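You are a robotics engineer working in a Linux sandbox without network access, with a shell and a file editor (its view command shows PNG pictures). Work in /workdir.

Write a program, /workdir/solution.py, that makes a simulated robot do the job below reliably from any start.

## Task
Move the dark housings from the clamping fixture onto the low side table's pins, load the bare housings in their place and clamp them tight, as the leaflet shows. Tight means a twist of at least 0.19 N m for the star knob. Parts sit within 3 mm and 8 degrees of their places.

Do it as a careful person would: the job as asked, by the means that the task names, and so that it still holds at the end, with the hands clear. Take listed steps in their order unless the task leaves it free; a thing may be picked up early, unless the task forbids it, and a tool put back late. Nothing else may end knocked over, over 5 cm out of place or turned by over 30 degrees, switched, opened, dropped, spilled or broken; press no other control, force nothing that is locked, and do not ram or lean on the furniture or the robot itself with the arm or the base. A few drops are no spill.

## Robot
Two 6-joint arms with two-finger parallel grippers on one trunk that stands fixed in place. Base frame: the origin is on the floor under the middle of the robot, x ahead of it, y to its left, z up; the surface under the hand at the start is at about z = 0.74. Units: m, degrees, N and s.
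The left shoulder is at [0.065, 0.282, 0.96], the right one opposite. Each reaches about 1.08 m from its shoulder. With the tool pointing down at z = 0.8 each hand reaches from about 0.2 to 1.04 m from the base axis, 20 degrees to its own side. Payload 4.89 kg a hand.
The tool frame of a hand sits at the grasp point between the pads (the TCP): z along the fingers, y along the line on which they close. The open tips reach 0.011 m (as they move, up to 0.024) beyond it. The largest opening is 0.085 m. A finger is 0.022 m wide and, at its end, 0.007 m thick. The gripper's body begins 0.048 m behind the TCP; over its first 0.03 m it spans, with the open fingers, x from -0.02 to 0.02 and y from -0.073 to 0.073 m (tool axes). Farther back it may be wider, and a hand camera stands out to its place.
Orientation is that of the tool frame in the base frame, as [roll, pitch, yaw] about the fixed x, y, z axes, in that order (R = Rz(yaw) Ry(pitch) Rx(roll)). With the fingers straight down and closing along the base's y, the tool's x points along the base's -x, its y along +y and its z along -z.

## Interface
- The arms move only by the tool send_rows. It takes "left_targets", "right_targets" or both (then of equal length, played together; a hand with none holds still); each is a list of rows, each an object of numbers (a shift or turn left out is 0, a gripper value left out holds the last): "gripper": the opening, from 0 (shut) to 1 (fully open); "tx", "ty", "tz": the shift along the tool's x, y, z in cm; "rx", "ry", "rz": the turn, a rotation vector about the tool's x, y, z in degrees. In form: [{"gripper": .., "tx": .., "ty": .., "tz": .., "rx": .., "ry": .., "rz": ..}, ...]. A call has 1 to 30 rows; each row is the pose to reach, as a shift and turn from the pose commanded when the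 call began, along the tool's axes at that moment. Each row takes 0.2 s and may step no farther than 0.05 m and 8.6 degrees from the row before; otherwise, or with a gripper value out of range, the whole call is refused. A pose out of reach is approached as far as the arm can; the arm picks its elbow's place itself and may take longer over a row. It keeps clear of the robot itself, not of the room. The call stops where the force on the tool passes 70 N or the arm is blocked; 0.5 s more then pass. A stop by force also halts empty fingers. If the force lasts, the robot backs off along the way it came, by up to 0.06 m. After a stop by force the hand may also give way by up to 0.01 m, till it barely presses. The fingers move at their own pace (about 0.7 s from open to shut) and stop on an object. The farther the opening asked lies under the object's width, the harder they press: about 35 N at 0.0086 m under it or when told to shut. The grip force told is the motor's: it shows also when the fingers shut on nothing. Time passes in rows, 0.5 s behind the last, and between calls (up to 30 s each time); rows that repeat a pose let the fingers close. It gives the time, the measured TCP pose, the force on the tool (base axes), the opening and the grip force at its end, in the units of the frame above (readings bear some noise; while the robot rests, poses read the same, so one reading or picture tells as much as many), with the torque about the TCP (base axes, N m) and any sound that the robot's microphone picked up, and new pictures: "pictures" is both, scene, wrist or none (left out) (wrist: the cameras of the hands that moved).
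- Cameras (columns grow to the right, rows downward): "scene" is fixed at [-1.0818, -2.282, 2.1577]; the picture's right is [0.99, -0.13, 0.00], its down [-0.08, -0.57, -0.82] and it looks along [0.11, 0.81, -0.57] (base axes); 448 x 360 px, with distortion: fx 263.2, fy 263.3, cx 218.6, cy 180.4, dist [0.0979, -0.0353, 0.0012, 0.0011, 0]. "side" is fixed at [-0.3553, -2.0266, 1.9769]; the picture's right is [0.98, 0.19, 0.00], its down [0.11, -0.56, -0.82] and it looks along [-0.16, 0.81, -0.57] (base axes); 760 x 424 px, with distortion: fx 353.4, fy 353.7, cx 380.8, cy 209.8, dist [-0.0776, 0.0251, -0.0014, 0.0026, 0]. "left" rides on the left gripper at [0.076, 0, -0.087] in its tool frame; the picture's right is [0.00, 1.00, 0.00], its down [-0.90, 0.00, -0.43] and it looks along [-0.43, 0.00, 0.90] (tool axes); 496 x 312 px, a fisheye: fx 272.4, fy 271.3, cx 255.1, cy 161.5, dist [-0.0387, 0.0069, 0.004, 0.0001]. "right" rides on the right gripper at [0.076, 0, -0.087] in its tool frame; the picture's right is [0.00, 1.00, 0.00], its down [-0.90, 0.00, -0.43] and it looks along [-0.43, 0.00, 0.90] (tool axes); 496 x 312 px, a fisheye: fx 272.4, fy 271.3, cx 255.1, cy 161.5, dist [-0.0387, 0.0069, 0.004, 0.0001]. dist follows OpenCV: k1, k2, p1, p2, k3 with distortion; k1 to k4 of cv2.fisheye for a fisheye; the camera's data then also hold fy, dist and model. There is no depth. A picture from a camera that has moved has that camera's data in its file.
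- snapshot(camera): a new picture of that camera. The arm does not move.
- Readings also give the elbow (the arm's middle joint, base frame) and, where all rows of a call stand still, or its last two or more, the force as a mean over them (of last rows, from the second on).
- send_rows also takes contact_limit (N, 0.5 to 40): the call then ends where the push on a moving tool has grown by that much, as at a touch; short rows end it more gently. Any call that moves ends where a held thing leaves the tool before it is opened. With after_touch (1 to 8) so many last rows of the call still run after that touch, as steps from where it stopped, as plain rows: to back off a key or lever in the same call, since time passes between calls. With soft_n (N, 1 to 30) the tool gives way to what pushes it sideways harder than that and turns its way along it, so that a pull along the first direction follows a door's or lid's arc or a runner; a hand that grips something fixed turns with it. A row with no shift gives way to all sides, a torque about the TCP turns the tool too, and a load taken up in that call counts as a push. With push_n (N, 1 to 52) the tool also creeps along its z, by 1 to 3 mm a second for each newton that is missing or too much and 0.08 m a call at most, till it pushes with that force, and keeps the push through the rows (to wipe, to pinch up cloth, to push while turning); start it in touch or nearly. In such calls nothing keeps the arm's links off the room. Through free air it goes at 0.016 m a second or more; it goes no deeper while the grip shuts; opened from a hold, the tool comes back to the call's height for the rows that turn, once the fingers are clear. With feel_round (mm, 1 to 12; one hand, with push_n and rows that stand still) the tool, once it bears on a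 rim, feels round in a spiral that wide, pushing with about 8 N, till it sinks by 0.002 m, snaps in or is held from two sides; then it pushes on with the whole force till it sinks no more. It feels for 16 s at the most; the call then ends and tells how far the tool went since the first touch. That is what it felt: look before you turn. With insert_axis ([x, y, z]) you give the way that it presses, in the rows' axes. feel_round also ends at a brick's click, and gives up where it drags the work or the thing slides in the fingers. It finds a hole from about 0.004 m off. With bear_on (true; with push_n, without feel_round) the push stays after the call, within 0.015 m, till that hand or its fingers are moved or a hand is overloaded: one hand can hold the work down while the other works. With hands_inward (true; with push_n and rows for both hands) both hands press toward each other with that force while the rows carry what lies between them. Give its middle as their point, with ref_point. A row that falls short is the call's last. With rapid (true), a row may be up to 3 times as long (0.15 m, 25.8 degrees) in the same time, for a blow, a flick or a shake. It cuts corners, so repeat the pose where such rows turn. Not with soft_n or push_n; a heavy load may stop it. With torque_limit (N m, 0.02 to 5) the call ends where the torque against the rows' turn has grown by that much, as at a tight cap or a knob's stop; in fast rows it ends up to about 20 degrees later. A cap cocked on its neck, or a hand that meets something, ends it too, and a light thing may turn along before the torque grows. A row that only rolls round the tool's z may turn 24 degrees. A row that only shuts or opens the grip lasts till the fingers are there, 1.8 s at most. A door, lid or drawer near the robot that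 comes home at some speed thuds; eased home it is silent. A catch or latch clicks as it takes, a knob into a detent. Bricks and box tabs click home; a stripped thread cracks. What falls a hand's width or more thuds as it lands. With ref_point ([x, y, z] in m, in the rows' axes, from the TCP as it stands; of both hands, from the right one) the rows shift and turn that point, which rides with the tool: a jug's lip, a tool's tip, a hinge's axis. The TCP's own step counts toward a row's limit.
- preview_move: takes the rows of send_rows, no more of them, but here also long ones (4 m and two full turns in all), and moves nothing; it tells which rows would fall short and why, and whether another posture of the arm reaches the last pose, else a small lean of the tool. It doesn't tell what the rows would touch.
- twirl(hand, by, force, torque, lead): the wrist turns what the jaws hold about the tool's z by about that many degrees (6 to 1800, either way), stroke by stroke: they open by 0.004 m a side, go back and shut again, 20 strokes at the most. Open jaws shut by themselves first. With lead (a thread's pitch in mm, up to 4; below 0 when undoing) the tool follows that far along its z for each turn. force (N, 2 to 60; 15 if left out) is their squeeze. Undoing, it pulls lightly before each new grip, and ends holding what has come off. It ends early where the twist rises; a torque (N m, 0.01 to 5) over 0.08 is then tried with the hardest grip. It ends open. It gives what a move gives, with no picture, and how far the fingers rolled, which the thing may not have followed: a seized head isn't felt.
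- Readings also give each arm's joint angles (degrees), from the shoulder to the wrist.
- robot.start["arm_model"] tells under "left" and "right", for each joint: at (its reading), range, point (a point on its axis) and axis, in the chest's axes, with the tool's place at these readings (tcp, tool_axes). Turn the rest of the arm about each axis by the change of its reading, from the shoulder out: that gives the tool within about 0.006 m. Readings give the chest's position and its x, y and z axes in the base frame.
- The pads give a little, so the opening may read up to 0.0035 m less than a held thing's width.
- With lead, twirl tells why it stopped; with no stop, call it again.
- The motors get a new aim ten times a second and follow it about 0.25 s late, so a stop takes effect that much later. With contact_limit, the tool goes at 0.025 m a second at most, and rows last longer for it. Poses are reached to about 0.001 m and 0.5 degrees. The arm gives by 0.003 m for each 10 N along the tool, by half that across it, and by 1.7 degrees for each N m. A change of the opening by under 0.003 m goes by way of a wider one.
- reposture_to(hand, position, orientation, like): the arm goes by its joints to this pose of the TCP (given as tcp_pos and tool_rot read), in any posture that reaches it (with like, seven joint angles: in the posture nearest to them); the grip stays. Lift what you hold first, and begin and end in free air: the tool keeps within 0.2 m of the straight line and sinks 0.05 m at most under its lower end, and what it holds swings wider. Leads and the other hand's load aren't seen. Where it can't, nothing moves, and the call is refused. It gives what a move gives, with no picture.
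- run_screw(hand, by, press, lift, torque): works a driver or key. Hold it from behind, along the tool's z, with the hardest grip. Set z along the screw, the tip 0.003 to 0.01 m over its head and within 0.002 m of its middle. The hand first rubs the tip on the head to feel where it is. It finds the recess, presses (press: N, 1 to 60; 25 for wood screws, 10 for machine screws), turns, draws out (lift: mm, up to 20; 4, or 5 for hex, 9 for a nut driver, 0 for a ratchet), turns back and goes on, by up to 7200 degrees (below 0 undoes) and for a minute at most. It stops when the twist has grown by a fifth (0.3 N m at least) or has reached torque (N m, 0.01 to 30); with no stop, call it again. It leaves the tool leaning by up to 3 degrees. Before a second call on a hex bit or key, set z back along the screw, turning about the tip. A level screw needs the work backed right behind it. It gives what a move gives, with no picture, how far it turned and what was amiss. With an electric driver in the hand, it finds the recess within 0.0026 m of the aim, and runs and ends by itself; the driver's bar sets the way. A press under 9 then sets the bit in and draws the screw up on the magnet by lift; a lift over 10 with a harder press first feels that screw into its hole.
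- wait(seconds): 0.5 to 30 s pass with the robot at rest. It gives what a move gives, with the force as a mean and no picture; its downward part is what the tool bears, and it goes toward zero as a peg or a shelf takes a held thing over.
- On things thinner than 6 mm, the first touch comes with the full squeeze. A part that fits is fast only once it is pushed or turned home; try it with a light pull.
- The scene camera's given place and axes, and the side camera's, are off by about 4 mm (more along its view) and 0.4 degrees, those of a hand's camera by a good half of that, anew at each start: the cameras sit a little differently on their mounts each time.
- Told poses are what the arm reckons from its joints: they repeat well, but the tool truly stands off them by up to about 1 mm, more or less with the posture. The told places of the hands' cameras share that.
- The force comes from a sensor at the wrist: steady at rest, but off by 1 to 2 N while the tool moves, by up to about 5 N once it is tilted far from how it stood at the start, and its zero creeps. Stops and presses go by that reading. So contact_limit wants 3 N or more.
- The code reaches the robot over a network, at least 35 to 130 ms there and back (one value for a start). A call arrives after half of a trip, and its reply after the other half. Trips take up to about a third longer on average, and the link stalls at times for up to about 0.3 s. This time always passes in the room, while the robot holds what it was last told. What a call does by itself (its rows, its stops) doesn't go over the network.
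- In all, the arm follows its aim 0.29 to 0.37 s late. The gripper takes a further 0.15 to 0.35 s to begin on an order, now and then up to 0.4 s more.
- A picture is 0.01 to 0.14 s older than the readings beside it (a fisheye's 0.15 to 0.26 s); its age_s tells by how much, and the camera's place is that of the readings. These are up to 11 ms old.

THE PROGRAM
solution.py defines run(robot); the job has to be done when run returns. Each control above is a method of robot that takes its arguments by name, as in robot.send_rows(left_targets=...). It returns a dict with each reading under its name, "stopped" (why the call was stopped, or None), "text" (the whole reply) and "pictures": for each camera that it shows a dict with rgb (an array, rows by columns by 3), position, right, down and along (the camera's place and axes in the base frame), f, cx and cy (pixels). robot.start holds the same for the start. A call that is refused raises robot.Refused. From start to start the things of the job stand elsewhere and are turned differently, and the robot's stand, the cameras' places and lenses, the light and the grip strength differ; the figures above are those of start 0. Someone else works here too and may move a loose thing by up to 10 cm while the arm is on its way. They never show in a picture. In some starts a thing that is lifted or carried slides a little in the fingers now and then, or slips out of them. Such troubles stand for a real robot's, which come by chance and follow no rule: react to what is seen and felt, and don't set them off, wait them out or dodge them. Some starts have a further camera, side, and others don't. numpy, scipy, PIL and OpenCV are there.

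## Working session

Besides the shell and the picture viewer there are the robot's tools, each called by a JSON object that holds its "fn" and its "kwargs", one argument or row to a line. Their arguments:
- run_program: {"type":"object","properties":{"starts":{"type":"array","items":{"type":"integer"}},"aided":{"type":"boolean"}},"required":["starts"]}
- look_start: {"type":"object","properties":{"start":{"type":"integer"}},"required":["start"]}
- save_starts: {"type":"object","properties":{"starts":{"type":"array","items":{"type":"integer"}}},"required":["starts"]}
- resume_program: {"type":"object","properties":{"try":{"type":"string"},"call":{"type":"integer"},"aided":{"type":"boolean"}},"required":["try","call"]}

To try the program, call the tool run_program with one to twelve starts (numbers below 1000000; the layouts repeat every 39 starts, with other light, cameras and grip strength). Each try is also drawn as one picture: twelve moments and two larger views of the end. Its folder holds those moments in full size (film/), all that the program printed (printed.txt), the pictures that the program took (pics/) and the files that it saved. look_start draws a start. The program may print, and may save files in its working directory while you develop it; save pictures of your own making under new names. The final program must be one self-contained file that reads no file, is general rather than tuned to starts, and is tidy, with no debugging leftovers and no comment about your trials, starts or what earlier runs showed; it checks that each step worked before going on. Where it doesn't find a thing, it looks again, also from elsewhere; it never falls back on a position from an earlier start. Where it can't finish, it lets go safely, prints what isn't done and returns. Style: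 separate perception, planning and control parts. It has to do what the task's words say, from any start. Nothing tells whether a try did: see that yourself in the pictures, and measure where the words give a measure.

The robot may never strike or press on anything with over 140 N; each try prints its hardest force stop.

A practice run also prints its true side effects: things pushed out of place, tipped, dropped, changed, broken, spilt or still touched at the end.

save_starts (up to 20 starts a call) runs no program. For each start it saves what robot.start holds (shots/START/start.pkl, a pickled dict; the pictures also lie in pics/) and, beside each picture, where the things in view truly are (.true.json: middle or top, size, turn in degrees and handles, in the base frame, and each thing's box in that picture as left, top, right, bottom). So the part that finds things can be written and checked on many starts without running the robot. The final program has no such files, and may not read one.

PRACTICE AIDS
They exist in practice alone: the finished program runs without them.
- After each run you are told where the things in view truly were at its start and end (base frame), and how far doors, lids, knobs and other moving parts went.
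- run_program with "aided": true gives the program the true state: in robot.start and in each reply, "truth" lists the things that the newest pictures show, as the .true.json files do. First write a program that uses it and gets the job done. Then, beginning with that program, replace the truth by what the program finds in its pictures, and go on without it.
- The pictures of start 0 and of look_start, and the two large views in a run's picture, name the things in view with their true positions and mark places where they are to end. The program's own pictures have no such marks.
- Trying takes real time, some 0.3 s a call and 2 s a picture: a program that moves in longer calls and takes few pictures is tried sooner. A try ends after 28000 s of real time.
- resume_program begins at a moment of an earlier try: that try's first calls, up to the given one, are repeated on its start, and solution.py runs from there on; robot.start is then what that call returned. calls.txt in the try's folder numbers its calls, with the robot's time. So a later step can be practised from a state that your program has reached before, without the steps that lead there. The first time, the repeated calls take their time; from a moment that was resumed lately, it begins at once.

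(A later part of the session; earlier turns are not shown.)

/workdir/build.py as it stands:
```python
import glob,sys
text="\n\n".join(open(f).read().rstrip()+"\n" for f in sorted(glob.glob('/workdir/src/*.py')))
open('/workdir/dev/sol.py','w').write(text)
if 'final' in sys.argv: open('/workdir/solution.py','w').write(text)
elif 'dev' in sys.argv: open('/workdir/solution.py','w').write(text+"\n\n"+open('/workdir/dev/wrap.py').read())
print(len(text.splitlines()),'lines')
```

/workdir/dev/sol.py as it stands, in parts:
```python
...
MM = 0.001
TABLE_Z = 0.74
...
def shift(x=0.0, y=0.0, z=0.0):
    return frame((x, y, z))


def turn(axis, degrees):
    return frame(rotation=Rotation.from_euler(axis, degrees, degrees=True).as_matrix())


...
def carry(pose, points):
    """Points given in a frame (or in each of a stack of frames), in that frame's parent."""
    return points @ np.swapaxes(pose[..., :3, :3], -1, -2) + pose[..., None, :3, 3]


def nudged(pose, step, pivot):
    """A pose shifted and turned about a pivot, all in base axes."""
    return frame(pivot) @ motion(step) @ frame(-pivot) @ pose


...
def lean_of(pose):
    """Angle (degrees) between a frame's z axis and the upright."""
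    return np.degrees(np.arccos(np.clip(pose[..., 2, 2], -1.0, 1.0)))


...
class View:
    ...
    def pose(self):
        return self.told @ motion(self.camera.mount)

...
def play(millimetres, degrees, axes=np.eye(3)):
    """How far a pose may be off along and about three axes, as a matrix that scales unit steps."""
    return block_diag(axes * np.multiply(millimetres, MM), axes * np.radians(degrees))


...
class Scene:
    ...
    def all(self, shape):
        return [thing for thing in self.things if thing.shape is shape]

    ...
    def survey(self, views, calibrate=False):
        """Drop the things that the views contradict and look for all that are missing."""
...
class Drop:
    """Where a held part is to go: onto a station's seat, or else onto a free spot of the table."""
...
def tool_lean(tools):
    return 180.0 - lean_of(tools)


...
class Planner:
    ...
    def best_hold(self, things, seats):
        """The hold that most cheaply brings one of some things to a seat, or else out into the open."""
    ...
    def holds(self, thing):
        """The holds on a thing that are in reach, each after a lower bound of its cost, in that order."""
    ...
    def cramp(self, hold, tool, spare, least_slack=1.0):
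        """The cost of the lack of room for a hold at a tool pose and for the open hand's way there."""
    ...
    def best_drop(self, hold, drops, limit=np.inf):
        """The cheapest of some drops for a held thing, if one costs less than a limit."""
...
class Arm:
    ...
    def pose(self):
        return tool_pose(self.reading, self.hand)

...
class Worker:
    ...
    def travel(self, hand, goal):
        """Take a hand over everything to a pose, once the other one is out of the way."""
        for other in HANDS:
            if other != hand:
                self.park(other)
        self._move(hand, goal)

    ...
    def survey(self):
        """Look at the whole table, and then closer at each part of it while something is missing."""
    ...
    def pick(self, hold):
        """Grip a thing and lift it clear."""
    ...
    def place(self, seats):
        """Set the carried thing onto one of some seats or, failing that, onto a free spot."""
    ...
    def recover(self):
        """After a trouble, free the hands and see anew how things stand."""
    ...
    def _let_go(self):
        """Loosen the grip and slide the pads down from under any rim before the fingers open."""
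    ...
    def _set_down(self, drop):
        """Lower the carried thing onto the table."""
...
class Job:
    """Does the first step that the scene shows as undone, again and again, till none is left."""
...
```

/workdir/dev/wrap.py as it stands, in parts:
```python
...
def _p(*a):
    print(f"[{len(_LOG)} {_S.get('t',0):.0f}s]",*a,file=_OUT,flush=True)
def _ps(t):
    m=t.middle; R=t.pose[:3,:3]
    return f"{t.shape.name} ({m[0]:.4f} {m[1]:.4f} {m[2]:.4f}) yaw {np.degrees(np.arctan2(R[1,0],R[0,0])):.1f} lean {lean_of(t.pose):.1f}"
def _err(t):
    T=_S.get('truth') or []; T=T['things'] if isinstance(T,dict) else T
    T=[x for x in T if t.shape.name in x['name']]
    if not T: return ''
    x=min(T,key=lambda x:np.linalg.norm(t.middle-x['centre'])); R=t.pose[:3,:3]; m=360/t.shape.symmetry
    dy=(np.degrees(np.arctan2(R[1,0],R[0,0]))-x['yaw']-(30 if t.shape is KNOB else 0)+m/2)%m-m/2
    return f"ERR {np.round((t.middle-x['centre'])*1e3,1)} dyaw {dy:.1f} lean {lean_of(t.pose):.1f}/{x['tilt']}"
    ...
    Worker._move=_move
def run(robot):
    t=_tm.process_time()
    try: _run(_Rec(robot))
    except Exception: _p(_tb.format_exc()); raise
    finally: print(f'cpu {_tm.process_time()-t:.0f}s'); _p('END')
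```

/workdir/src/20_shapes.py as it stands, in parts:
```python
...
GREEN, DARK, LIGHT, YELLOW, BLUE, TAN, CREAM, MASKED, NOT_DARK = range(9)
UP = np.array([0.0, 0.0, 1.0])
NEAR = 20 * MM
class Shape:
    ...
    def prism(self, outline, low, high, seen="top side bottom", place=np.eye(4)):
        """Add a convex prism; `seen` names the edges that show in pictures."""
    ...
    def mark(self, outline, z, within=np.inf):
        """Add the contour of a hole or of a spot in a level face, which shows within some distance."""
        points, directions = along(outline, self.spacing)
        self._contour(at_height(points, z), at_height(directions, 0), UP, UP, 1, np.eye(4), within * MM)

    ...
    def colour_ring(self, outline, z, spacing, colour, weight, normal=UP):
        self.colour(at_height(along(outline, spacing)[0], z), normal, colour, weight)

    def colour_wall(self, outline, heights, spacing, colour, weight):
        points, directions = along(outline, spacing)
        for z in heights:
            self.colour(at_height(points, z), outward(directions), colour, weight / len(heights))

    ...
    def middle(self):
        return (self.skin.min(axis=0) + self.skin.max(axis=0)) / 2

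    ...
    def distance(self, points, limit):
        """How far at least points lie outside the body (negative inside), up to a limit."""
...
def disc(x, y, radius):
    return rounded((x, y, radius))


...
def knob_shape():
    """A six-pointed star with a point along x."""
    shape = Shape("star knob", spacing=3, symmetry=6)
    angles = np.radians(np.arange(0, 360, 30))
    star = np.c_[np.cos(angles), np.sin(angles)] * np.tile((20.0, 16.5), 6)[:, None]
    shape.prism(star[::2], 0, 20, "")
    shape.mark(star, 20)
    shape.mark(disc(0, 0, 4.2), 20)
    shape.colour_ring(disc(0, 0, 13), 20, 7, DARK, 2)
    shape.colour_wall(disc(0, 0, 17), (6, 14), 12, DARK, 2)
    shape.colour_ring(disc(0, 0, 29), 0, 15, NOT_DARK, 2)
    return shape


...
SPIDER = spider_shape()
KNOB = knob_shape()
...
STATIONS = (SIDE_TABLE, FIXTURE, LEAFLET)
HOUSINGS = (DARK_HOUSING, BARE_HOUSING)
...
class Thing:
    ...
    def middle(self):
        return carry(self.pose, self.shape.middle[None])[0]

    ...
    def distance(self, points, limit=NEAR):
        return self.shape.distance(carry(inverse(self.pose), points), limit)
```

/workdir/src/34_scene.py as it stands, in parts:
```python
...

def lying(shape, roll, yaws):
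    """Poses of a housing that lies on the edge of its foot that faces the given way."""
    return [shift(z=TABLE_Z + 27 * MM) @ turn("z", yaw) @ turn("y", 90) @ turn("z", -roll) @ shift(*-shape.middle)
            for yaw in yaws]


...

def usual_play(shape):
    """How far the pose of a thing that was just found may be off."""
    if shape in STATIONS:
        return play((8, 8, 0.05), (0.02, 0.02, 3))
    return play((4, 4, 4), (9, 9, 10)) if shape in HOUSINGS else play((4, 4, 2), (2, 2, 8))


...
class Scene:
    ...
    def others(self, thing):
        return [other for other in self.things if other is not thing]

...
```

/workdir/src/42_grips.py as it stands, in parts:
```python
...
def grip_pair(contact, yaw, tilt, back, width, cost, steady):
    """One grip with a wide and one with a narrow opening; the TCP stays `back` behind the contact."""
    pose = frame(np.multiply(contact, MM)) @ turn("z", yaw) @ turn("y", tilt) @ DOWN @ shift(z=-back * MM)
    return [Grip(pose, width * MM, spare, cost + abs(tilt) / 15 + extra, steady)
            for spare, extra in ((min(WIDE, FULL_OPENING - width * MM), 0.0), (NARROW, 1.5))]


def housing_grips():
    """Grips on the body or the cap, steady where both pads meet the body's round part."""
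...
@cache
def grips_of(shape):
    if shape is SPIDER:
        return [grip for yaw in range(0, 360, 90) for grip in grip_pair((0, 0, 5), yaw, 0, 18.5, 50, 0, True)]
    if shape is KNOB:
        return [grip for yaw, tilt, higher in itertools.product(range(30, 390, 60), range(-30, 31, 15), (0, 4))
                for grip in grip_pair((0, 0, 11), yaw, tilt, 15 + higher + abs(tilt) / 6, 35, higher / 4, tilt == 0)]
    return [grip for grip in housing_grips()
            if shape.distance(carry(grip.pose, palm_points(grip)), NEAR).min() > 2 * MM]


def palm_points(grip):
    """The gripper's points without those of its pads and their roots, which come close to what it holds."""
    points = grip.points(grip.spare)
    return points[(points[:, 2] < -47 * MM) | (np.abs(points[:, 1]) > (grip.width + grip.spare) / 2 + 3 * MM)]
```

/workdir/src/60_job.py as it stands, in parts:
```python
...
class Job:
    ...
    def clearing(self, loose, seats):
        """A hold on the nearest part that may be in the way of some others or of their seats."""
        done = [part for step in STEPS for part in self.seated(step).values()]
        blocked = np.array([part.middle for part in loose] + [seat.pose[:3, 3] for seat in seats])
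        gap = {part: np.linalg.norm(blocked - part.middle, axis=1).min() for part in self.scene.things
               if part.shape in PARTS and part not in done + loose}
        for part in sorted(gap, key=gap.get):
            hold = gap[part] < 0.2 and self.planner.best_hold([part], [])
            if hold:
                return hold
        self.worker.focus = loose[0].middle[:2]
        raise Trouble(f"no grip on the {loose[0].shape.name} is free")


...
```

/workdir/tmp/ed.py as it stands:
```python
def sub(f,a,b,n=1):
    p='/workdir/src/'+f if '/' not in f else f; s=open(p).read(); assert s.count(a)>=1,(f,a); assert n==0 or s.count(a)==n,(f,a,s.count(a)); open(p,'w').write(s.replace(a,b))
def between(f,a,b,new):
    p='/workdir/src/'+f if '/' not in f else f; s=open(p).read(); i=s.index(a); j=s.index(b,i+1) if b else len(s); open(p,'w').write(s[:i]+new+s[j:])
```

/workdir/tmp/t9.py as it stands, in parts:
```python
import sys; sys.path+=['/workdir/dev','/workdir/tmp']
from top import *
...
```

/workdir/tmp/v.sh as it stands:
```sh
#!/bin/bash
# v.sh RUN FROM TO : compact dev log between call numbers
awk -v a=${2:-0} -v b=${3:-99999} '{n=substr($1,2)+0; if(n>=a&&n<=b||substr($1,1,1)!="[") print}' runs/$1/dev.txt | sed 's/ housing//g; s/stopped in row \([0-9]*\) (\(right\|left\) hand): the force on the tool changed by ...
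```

```bash
cd /workdir; python3 - <<'E'
import sys; sys.path+=['/workdir/tmp']
from ed import *
sub('20_shapes.py','''    shape.prism(star[::2], 0, 20, "")
    shape.mark(star, 20)
''','''    shape.prism(star, 3.5, 20)
    shape.prism(disc(0, 0, 9), 0, 3.5, "")
''')
sub('20_shapes.py','"""A six-pointed star with a point along x."""','"""A six-pointed star with a point along x, on a brass collar."""')
sub('20_shapes.py','''    shape.colour_wall(disc(0, 0, 17), (6, 14), 12, DARK, 2)
    shape.colour_ring(disc(0, 0, 29), 0, 15, NOT_DARK, 2)
''','''    shape.colour_wall(disc(0, 0, 17), (8, 15), 12, DARK, 2)
    shape.colour_ring(disc(0, 0, 29), 0, 15, NOT_DARK, 2)
    shape.colour_ring(disc(0, 0, 7), 0, 6, YELLOW, 1, -UP)
''')
between('34_scene.py','def lying(','def usual_play','''def lying(shape, height, roll, yaws):
    """Poses of a shape on its side, with its middle at a height (mm) and the given way of it facing down."""
    return [shift(z=TABLE_Z + height * MM) @ turn("z", yaw) @ turn("y", 90) @ turn("z", -roll) @ shift(*-shape.middle)
            for yaw in yaws]


def resting_ways(shape, usual):
    """Sets of poses in which a shape may rest: the usual ones, or else the others."""
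    halves = np.arange(0, 360, 15).reshape(2, -1)
    if shape in STATIONS:
        return [standing(shape, 5)] if usual else []
    if usual:
        return [standing(shape, 15, (0, 13, 26, 66)) if shape in HOUSINGS else standing(shape, 10)]
    if shape in HOUSINGS:
        tilts = [(0, 0, 0, 16 * np.cos(way), 16 * np.sin(way), 0) for way in np.radians(np.arange(0, 360, 60))]
        leaning = [nudged(rest, np.radians(tilt), rest[:3, 3] + 42 * MM * UP)
                   for rest in standing(shape, 20, (8,)) for tilt in tilts]
        return [leaning] + [lying(shape, 27, roll, yaws) for roll in (61, -61, 121, -121) for yaws in halves]
    raised = [standing(shape, 10, heights) for heights in ((14, 26), (63, 75), (110, 120, 132), (145, 153))]
    return raised + [lying(shape, 18, 0, yaws) for yaws in halves if shape is KNOB]


''')
sub('34_scene.py','''    return play((4, 4, 4), (9, 9, 10)) if shape in HOUSINGS else play((4, 4, 2), (2, 2, 8))''','''    return play((4, 4, 4), (9, 9, 10)) if shape in HOUSINGS else play((4, 4, 3), (4, 4, 8))''')
between('42_grips.py','@cache\ndef grips_of','def palm_points','''def knob_grips():
    """Grips on two points of the star, and slanting ones between the points for a knob on its side."""
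    for yaw, tilt, higher in itertools.product(range(30, 390, 60), range(-30, 31, 15), (0, 4)):
        yield from grip_pair((0, 0, 11), yaw, tilt, 15 + higher + abs(tilt) / 6, 35, higher / 4, tilt == 0)
    for yaw, tilt in itertools.product(range(0, 360, 60), (-45, 45)):
        yield from grip_pair((0, 0, 11), yaw, tilt, 20, 39, 1.0, False)


@cache
def grips_of(shape):
    if shape is SPIDER:
        return [grip for yaw in range(0, 360, 90) for grip in grip_pair((0, 0, 5), yaw, 0, 18.5, 50, 0, True)]
    if shape is KNOB:
        return list(knob_grips())
    return [grip for grip in housing_grips()
            if shape.distance(carry(grip.pose, palm_points(grip)), NEAR).min() > 2 * MM]


''')
sub('60_job.py','''        self.worker.focus = loose[0].middle[:2]
        raise''','''        self.worker.focus = loose[0].middle[:2]
        self.scene.things.remove(loose[0])
        raise''')
sub('60_job.py','''        """A hold on the nearest part that may be in the way of some others or of their seats."""''','''        """A hold on the nearest part that may be in the way of some others; with none, one is sought anew."""''')
E
python3 build.py; export OMP_NUM_THREADS=1 OPENBLAS_NUM_THREADS=1; (python3 tmp/t25.py; python3 tmp/t23.py '019_start200[2-7]' ) > tmp/o1 2>&1 & python3 tmp/t23.py '019_start200[89]' '019_start201*' 015_start4 >tmp/o2 2>&1; wait; cat tmp/o1 tmp/o2 | cut -c1-220 | grep -v "housing ->"; cat tmp/t9.py
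```

```text
1851 lines
table 14 fit min/med 0.61 0.71 err rms [1.35 0.69 0.63 0.3 ] max [2.5 1.2 0.9 0.5]
hand 22 fit min/med 0.59 0.65 err rms [1.11 0.96 0.38 0.73] max [1.8 1.8 0.7 1.5]
stud 45 fit min/med 0.31 0.53 err rms [1.15 0.79 0.48 0.69] max [2.2 1.6 1.  1.8]
2002 322 334 0s spider -> ['spider fit 0.76 ex 2.74 d 1 dyaw -0 lean 0/0'] missing [] 
2003 397 410 2s spider -> ['spider fit 0.65 ex 2.57 d 1 dyaw -1 lean 1/0'] missing [] 
2005 191 201 1s star knob -> ['star knob fit 0.76 ex 1.53 d 2 dyaw 0 lean 0/0'] missing [] [('small dark housing', [0.209, -0.35, 0.766], 91)]
2006 650 662 1s spider -> ['spider fit 0.76 ex 2.76 d 1 dyaw -0 lean 6/6'] missing [] 
2006 704 716 0s star knob -> ['star knob fit 0.70 ex 1.55 d 1 dyaw -1 lean 0/0'] missing [] 
2009 323 335 1s spider -> ['spider fit 0.71 ex 2.67 d 2 dyaw 1 lean 6/7'] missing [] 
2010 364 376 0s spider -> ['spider fit 0.82 ex 2.74 d 2 dyaw 0 lean 0/0'] missing [] 
2010 419 432 3s star knob -> ['star knob fit 0.64 ex 1.36 d 1 dyaw 0 lean 1/0'] missing [] 
2012 369 381 0s spider -> ['spider fit 0.75 ex 2.75 d 1 dyaw 0 lean 0/0'] missing [] 
2012 424 436 4s star knob -> [] missing ['star knob'] [('star knob', [0.682, -0.445, 0.757], 90)]
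2013 395 407 1s spider -> ['spider fit 0.54 ex 2.45 d 10 dyaw -0 lean 2/178'] missing [] 
2013 452 464 6s star knob -> [] missing ['star knob'] [('star knob', [0.58, -0.321, 0.771], 90)]
4 429 441 0s spider -> ['spider fit 0.79 ex 2.68 d 1 dyaw -0 lean 0/0'] missing [] 
import sys; sys.path+=['/workdir/dev','/workdir/tmp']
from top import *
start=pickle.load(open('/workdir/shots/0/start.pkl','rb'))
def seats_for(S,shape):
    st=S.all(SIDE_TABLE if shape is DARK_HOUSING else FIXTURE)[0]
    if shape in HOUSINGS: P=[st.pose@s for s in st.shape.seats]
    elif shape is SPIDER: P=[st.pose@shift(z=.110)@turn('z',a) for a in (0,90,180,270)]
    else: P=[st.pose@shift(z=.138)@turn('z',a) for a in range(0,360,30)]
    return st,P
def gd(g):
    R=g.pose[:3,:3]; c=R[:,1]; return f"yaw{np.degrees(np.arctan2(-c[0],c[1])):.0f} tilt{180-lean_of(g.pose):.0f} z{g.pose[2,3]*1e3:.0f} sp{g.spare*1e3:.0f}"
def sim(S,name,verbose=False):
    [ground(t) for t in S.things]
    P=Planner(S,start); t0=time.time(); n=0; cur={h:PARKED[h] for h in HANDS}; notes=[]
    for shape in PARTS:
        st,seats=seats_for(S,shape); todo=S.all(shape)
        for it in range(14):
            if not todo: break
            t=time.time(); D=[Drop(p,0,st) for p in seats]
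            k=P.best_hold(todo,D)
            if k is None: notes.append(f'STUCK {shape.name} {[ps(x) for x in todo]}'); break
            d=P.best_drop(k,D+P.spots(k.thing)); w=P.way_out(k); k.cost=k.grip.cost+P.cramp(k,k.tool,k.grip.spare)+d.cost
            tool=k.thing.pose@k.grip.pose; h=k.hand
            for o in HANDS:
                if o!=h and cur[o] is not PARKED[o]:
                    if P.route(o,cur[o],PARKED[o],gripper_points(.07)) is None: notes.append('NOROUTE park')
                    cur[o]=PARKED[o]
            r1=P.route(h,cur[h],tool@APPROACH[-1],k.grip.points(k.grip.spare))
            before=ps(k.thing); S.things.remove(k.thing)
            load=k.points
            r2=P.route(h,w[-1],shift(z=.05)@d.pose@k.grip.pose,load)
            S.things.append(k.thing); k.thing.pose=d.pose; cur[h]=d.pose@k.grip.pose@APPROACH[-1]
            msg=f"{before} {h} {gd(k.grip)} lean{tool_lean(tool):.0f}->{tool_lean(d.pose@k.grip.pose):.0f} cost {k.cost:.1f} {'seat' if d.station else 'RELAY '+ps(k.thing)[13:]} aside {np.linalg.norm(w[2,:2,3]-w[0,:2,3])*1e3:.0f} {'NOROUTE1' if r1 is None else ''}{'NOROUTE2' if r2 is None else ''} {time.time()-t:.1f}s"
            if verbose or k.cost>4 or 'NOR' in msg: notes.append(msg)
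            if d.station:
                todo.remove(k.thing); seats=[p for p in seats if p is not d.pose]
            n+=1
    print(name,n,'moves',f'{time.time()-t0:.0f}s'); [print('   ',x) for x in notes]
if __name__=='__main__':
    for s in [a for a in sys.argv[1:] if a[0]!='-']: sim(scene_of(s),s,'-v' in sys.argv)
```

```bash
cd /workdir; python3 - <<'E'
s=open('dev/wrap.py').read()
s=s.replace("def run(robot):\n    t=_tm","""if 3000<=_N<3100:
    def _run(robot):
        job=Job(robot); w=job.worker; P=w.planner; w.survey(); R=np.random.default_rng(_N)
        for rep in range(2):
            k=w.scene.all(KNOB)[0]; done=False
            for b,h in P.holds(k):
                if h.grip.width<.038 or P.cramp(h,h.tool,h.grip.spare)>1: continue
                spots=P.spots(k); spots=[spots[i] for i in R.permutation(len(spots))]
                D=[Drop(shift(*d.pose[:2,3])@shift(z=.001)@rest) for d in spots[:12] for roll in range(0,360,60) for rest in lying(KNOB,18,roll,R.uniform(0,360,3))]
                D=[d for d in D if tool_lean(d.pose@h.grip.pose)<47]
                d=P.best_drop(h,D)
                if d: done=True; break
            if not done: _p('cannot lay'); return
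            w.pick(h); w.travel(h.hand,shift(z=.06)@d.pose@h.grip.pose); w._set_down(d); w._let_go(); w.scene.things.remove(k); w.focus=d.pose[:2,3]; _p('LAID',d.pose[:3,3])
            for _ in range(3):
                try:
                    w.recover(); k=w.scene.all(KNOB)[0]; _p('FOUND',_ps(k),_err(k)); h=P.best_hold([k],[])
                    if h is None: _p('NO HOLD'); return
                    w.pick(h); w.place([])
                    if lean_of(k.pose)<5: break
                except (Trouble,IndexError) as e: _p('trouble',e)
def run(robot):
    t=_tm""")
open('dev/wrap.py','w').write(s)
E
python3 build.py dev
```

```text
1851 lines
```

{"fn": "run_program", "kwargs": {
  "starts": [3003,3010,3020],
  "aided": true
}}

```text
start 3003: the program crashed; ended at 337 s after 136 calls; force stops 0; side effects: none; picture: runs/020_start3003/film.png
truly, at the start (base frame, m): small bare housing middle [0.74, 0.067, 0.782], turned -169.0 degrees; small dark housing middle [0.737, -0.34, 0.782], turned 125.0 degrees; small bare housing middle [0.734, 0.215, 0.782], turned 136.0 degrees; small dark housing middle [0.446, -0.266, 0.782], turned 91.0 degrees; small bare housing middle [0.707, -0.061, 0.782], turned -129.0 degrees; small dark housing middle [0.438, 0.011, 0.782], turned -105.0 degrees; small bare housing middle [0.571, 0.086, 0.782], turned 130.0 degrees; small dark housing middle [0.58, -0.184, 0.796], turned -95.0 degrees; clamp spider middle [0.508, 0.292, 0.75], turned -136.0 degrees; star knob middle [0.515, -0.628, 0.75], turned 131.0 degrees
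truly, at the end (base frame, m): small bare housing middle [0.74, 0.067, 0.782], turned -169.0 degrees; small dark housing middle [0.737, -0.34, 0.782], turned 125.0 degrees; small bare housing middle [0.734, 0.215, 0.782], turned 136.0 degrees; small dark housing middle [0.446, -0.266, 0.782], turned 91.0 degrees; small bare housing middle [0.707, -0.061, 0.782], turned -129.0 degrees; small dark housing middle [0.438, 0.011, 0.782], turned -105.0 degrees; small bare housing middle [0.571, 0.086, 0.782], turned 130.0 degrees; small dark housing middle [0.58, -0.184, 0.796], turned -95.0 degrees; clamp spider middle [0.508, 0.292, 0.75], turned -136.0 degrees; star knob middle [0.8, -0.599, 0.75], turned -60.0 degrees
cpu 21s
Traceback (most recent call last):
  File "solution.py", line 1964, in run
    try: _run(_Rec(robot))
         ~~~~^^^^^^^^^^^^^
  File "solution.py", line 1945, in _run
    k=w.scene.all(KNOB)[0]; done=False
      ~~~~~~~~~~~~~~~~~^^^
IndexError: list index out of range

start 3010: the program ran to its end; ended at 50 s after 23 calls; force stops 0; side effects: none; picture: runs/020_start3010/film.png
truly, at the start (base frame, m): small bare housing middle [0.708, 0.005, 0.782], turned 90.0 degrees; small dark housing middle [0.625, -0.048, 0.808], turned 90.0 degrees; small bare housing middle [0.775, 0.139, 0.782], turned -151.0 degrees; small dark housing middle [0.446, -0.287, 0.782], turned -15.0 degrees; small bare housing middle [0.615, 0.089, 0.782], turned 176.0 degrees; small dark housing middle [0.525, -0.048, 0.808], turned 90.0 degrees; small bare housing middle [0.423, -0.124, 0.782], turned 80.0 degrees; small dark housing middle [0.525, -0.152, 0.808], turned -90.0 degrees; clamp spider middle [0.619, 0.343, 0.75],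 turned 130.0 degrees; star knob middle [0.752, -0.195, 0.75], turned -48.0 degrees
truly, at the end (base frame, m): small bare housing middle [0.708, 0.005, 0.782], turned 90.0 degrees; small dark housing middle [0.625, -0.048, 0.808], turned 90.0 degrees; small bare housing middle [0.775, 0.139, 0.782], turned -151.0 degrees; small dark housing middle [0.446, -0.287, 0.782], turned -15.0 degrees; small bare housing middle [0.615, 0.089, 0.782], turned 176.0 degrees; small dark housing middle [0.525, -0.048, 0.808], turned 90.0 degrees; small bare housing middle [0.423, -0.124, 0.782], turned 80.0 degrees; small dark housing middle [0.525, -0.152, 0.808], turned -90.0 degrees; clamp spider middle [0.619, 0.343, 0.75], turned 130.0 degrees; star knob middle [0.752, -0.195, 0.75], turned -48.0 degrees
cpu 14s

start 3020: the program ran to its end; ended at 511 s after 211 calls; force stops 0; side effects: none; picture: runs/020_start3020/film.png
truly, at the start (base frame, m): small bare housing middle [0.771, -0.062, 0.782], turned 12.0 degrees; small dark housing middle [0.777, -0.241, 0.782], turned 2.0 degrees; small bare housing middle [0.749, 0.181, 0.782], turned -165.0 degrees; small dark housing middle [0.781, -0.469, 0.782], turned -139.0 degrees; small bare housing middle [0.576, -0.078, 0.782], turned 175.0 degrees; small dark housing middle [0.482, -0.197, 0.782], turned 13.0 degrees; small bare housing middle [0.618, 0.032, 0.782], turned -173.0 degrees; small dark housing middle [0.761, -0.386, 0.788], turned -3.0 degrees; clamp spider middle [0.517, 0.178, 0.75], turned 142.0 degrees; star knob middle [0.674, -0.681, 0.75], turned 170.0 degrees
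truly, at the end (base frame, m): small bare housing middle [0.771, -0.062, 0.782], turned 12.0 degrees; small dark housing middle [0.777, -0.241, 0.782], turned 2.0 degrees; small bare housing middle [0.749, 0.181, 0.782], turned -165.0 degrees; small dark housing middle [0.781, -0.469, 0.782], turned -139.0 degrees; small bare housing middle [0.576, -0.078, 0.782], turned 175.0 degrees; small dark housing middle [0.482, -0.197, 0.782], turned 13.0 degrees; small bare housing middle [0.618, 0.032, 0.782], turned -173.0 degrees; small dark housing middle [0.761, -0.386, 0.788], turned -3.0 degrees; clamp spider middle [0.517, 0.178, 0.75], turned 142.0 degrees; star knob middle [0.442, -0.003, 0.75], turned 32.0 degrees
cpu 35s
```

```bash
cd /workdir; for s in 3003 3010 3020; do echo == $s; bash tmp/v.sh 020_start$s | cut -c1-150 | head -34; done
```

```text
== 3003
[24 50s] SURVEY missing []
[24 50s] PICK right star knob (0.5153 -0.6271 0.7500) yaw 38.7 lean 0.0 yaw-60.0 tilt45.0 at[ 7.1 -12.2 25.1] sp22
[30 75s] confirm star knob (0.5161 -0.6267 0.7500) yaw 40.4 lean 0.0 fit 0.69 ERR [1.1 1.3 0. ] dyaw -0.6 lean 0.0/0
[32 79s] confirm star knob (0.5162 -0.6265 0.7500) yaw 40.5 lean 0.0 fit 0.66 ERR [1.2 1.5 0. ] dyaw -0.5 lean 0.0/0
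[41 102s] RELAY [ 0.6116 -0.6354 0.759 ] lean 90
[42 103s] grip yaw-59.6 tilt43.7 at[ 7.4 -12.4 24.4] sp22 w 40.1 edge 0.68 ERR [ 0.7 0.5 -0.4] dyaw 29.3 lean 88.7/90
[44 109s] stop r15 [0.6323, -0.6226, 0.7715] F [-1.2, -1.5, 1.2] T [0.24, -0.17, -0.11]
[46 113s] LAID [ 0.61156279 -0.63536782 0.759 ]
[46 113s] RECOVER
[59 148s] LOOKED [ 0.61 -0.64] missing []
[59 148s] FOUND star knob (0.6191 -0.6299 0.7592) yaw -47.5 lean 89.8 ERR [0.1 1.1 2.2] dyaw -19.5 lean 89.8/90
[59 148s] PICK right star knob (0.6191 -0.6299 0.7592) yaw -47.5 lean 89.8 yaw180.0 tilt45.0 at[-14.1 0. 25.1] sp22
[65 166s] confirm star knob (0.6197 -0.6301 0.7592) yaw 15.4 lean 89.4 fit 0.21 ERR [0.7 0.9 2.2] dyaw -16.6 lean 89.4/90
[67 170s] confirm star knob (0.6194 -0.6304 0.7592) yaw 20.9 lean 89.5 fit 0.14 ERR [0.4 0.6 2.2] dyaw -11.1 lean 89.5/90
[73 183s] grip yaw179.6 tilt43.4 at[-16.1 -0.1 25.7] sp22 w 39.4 edge 0.70 ERR [ 0.8 0.6 -0.5] dyaw 10.6 lean 88.0/90
[78 199s] stop stopped in row 5 (right hand): the held thing left the tool; the comma [0.7697, -0.6151, 0.8359] F [0.3, -0.5, 0.5] T [0.0, 0.03, 0.07]
[78 199s] !! _move the right hand didn't get through: stopped in row 5 (right hand): the held thing left the tool; the commanded pose is now the measu
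[78 199s] trouble the right hand didn't get through: stopped in row 5 (right hand): the held thing left the tool; the commanded pose is now the measur
[78 199s] RECOVER
[92 235s] LOOKED [ 0.77 -0.62] missing []
[92 235s] FOUND star knob (0.8736 -0.6883 0.7500) yaw 23.5 lean 0.0 ERR [-0.4 0.7 0. ] dyaw 0.5 lean 0.0/0
[92 235s] PICK right star knob (0.8736 -0.6883 0.7500) yaw 23.5 lean 0.0 yaw-150.0 tilt0.0 at[ 0. 0. 26.] sp22
[98 249s] confirm star knob (0.8741 -0.6880 0.7500) yaw 24.1 lean 0.0 fit 0.65 ERR [0.1 1. 0. ] dyaw 1.1 lean 0.0/0
[100 253s] confirm star knob (0.8741 -0.6879 0.7500) yaw 23.7 lean 0.0 fit 0.66 ERR [0.1 1.1 0. ] dyaw 0.7 lean 0.0/0
[106 266s] grip yaw-150.0 tilt1.1 at[ 0.2 0.6 27. ] sp22 w 34.3 edge 0.66 ERR [ 0.8 -0.2 -0.1] dyaw -0.1 lean 1.2/1
[108 272s] stop stopped in row 16 (right hand): the held thing left the tool; the comm [0.8438, -0.6454, 0.9046] F [0.1, 0.1, 0.3] T [0.01, 0.01, 0.01
[108 272s] !! _move the right hand didn't get through: stopped in row 16 (right hand): the held thing left the tool; the commanded pose is now the mea
[108 272s] trouble the right hand didn't get through: stopped in row 16 (right hand): the held thing left the tool; the commanded pose is now the meas
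[108 272s] RECOVER
[119 297s] LOOKED [ 0.84 -0.65] missing []
[119 297s] FOUND star knob (0.8658 -0.6598 0.7500) yaw 35.1 lean 0.0 ERR [-0.2 0.2 0. ] dyaw 0.1 lean 0.0/0
[119 297s] PICK right star knob (0.8658 -0.6598 0.7500) yaw 35.1 lean 0.0 yaw30.0 tilt0.0 at[-0. -0. 26.] sp22
[123 305s] confirm star knob (0.8654 -0.6597 0.7500) yaw 34.6 lean 0.0 fit 0.65 ERR [-0.6 0.3 0. ] dyaw -0.4 lean 0.0/0
[125 309s] confirm star knob (0.8654 -0.6597 0.7500) yaw 34.6 lean 0.0 fit 0.63 ERR [-0.6 0.3 0. ] dyaw -0.4 lean 0.0/0
== 3010
[24 50s] SURVEY missing []
[24 50s] cannot lay
[24 50s] END
== 3020
[24 50s] SURVEY missing []
[24 50s] PICK right star knob (0.6749 -0.6824 0.7510) yaw 21.7 lean 6.8 yaw-120.0 tilt45.0 at[ -7.1 -12.2 25.1] sp22
[31 86s] confirm star knob (0.6748 -0.6832 0.7507) yaw 20.8 lean 4.9 fit 0.59 ERR [ 0.8 -2.2 0.7] dyaw 0.8 lean 4.9/0
[33 89s] confirm star knob (0.6748 -0.6836 0.7500) yaw 20.6 lean 0.0 fit 0.57 ERR [ 0.8 -2.6 0. ] dyaw 0.6 lean 0.0/0
[42 112s] RELAY [ 0.3759 -0.0691 0.759 ] lean 90
[43 113s] grip yaw-119.5 tilt39.2 at[ -8.6 -12.6 29.2] sp22 w 39.6 edge 0.65 ERR [-0. -2.4 -0.7] dyaw -27.9 lean 84.1/90
[45 119s] stop r14 [0.3871, -0.0418, 0.7734] F [-0.1, 0.7, 2.4] T [0.17, -0.06, 0.04]
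[47 123s] LAID [ 0.375876 -0.06911003 0.759 ]
[47 123s] RECOVER
[60 157s] LOOKED [ 0.38 -0.07] missing []
[60 157s] FOUND star knob (0.3803 -0.0589 0.7595) yaw -120.6 lean 92.2 ERR [ 0.3 -0.9 2.5] dyaw -8.6 lean 92.2/90
[60 157s] PICK right star knob (0.3803 -0.0589 0.7595) yaw -120.6 lean 92.2 yaw-0.0 tilt45.0 at[-14.1 0. 25.1] sp22
[65 171s] confirm star knob (0.3805 -0.0578 0.7594) yaw -119.7 lean 91.4 fit 0.58 ERR [0.5 0.2 2.4] dyaw -7.7 lean 91.4/90
[67 174s] confirm star knob (0.3804 -0.0581 0.7593) yaw -120.3 lean 90.7 fit 0.43 ERR [ 0.4 -0.1 2.3] dyaw -8.3 lean 90.7/90
[73 187s] grip yaw0.2 tilt46.1 at[-20.9 0. 26.4] sp22 w 39.6 edge 0.65 ERR [-0.2 -0.5 -4. ] dyaw -10.8 lean 91.4/90
[77 198s] RELAY [ 0.38 -0.06 0.74] lean 0
[78 199s] grip yaw1.8 tilt43.7 at[-21.5 -1.2 26.4] sp22 w 39.6 edge 0.57 ERR [-1.8 -4.4 0.2] dyaw -1.6 lean 2.6/2
[80 206s] stop r14 [0.3895, -0.0404, 0.7663] F [-0.4, 0.6, 2.9] T [0.08, -0.02, 0.05]
[83 210s] confirm star knob (0.3811 -0.0585 0.7500) yaw -118.7 lean 0.0 fit 0.41 ERR [-0.9 -3.5 0. ] dyaw 0.3 lean 0.0/0
[83 210s] PICK right star knob (0.3811 -0.0585 0.7500) yaw -118.7 lean 0.0 yaw-0.0 tilt45.0 at[-14.1 0. 25.1] sp22
[88 217s] confirm star knob (0.3812 -0.0584 0.7500) yaw -118.8 lean 0.0 fit 0.44 ERR [-0.8 -3.4 0. ] dyaw 0.2 lean 0.0/0
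[90 221s] confirm star knob (0.3815 -0.0579 0.7500) yaw -119.2 lean 0.0 fit 0.28 ERR [-0.5 -2.9 0. ] dyaw -0.2 lean 0.0/0
[98 242s] RELAY [0.4729 0.0396 0.759 ] lean 90
[99 243s] grip yaw0.9 tilt47.4 at[-17.6 -1.3 22.7] sp22 w 39.6 edge 0.60 ERR [ 0.9 -1.6 -5.4] dyaw 18.6 lean 92.4/90
[103 254s] LAID [0.47285296 0.0395844 0.759 ]
[103 254s] RECOVER
[117 292s] LOOKED [0.47 0.04] missing []
[117 292s] FOUND star knob (0.4684 0.0319 0.7595) yaw 71.9 lean 91.9 ERR [-0.6 0.9 2.5] dyaw -0.1 lean 91.9/90
[117 292s] PICK right star knob (0.4684 0.0319 0.7595) yaw 71.9 lean 91.9 yaw180.0 tilt45.0 at[-14.1 0. 25.1] sp22
[124 310s] confirm star knob (0.4694 0.0304 0.7592) yaw 57.6 lean 90.3 fit 0.23 ERR [ 0.4 -0.6 2.2] dyaw -14.4 lean 90.3/90
[126 314s] confirm star knob (0.4694 0.0303 0.7592) yaw -108.9 lean 89.4 fit 0.24 ERR [ 0.4 -0.7 2.2] dyaw -0.9 lean 89.4/90
[132 328s] grip yaw-179.7 tilt43.8 at[-14.4 -0.2 25.5] sp22 w 39.6 edge 0.68 ERR [ 0.2 -1. 0.2] dyaw -16.1 lean 88.6/90
[135 333s] RELAY [0.4474 0.0067 0.7591] lean 89
[136 334s] grip yaw-179.6 tilt42.6 at[-14.2 -1.3 25.8] sp22 w 39.6 edge 0.67 ERR [ 0.2 -1.3 0.3] dyaw -17.3 lean 87.2/90
```

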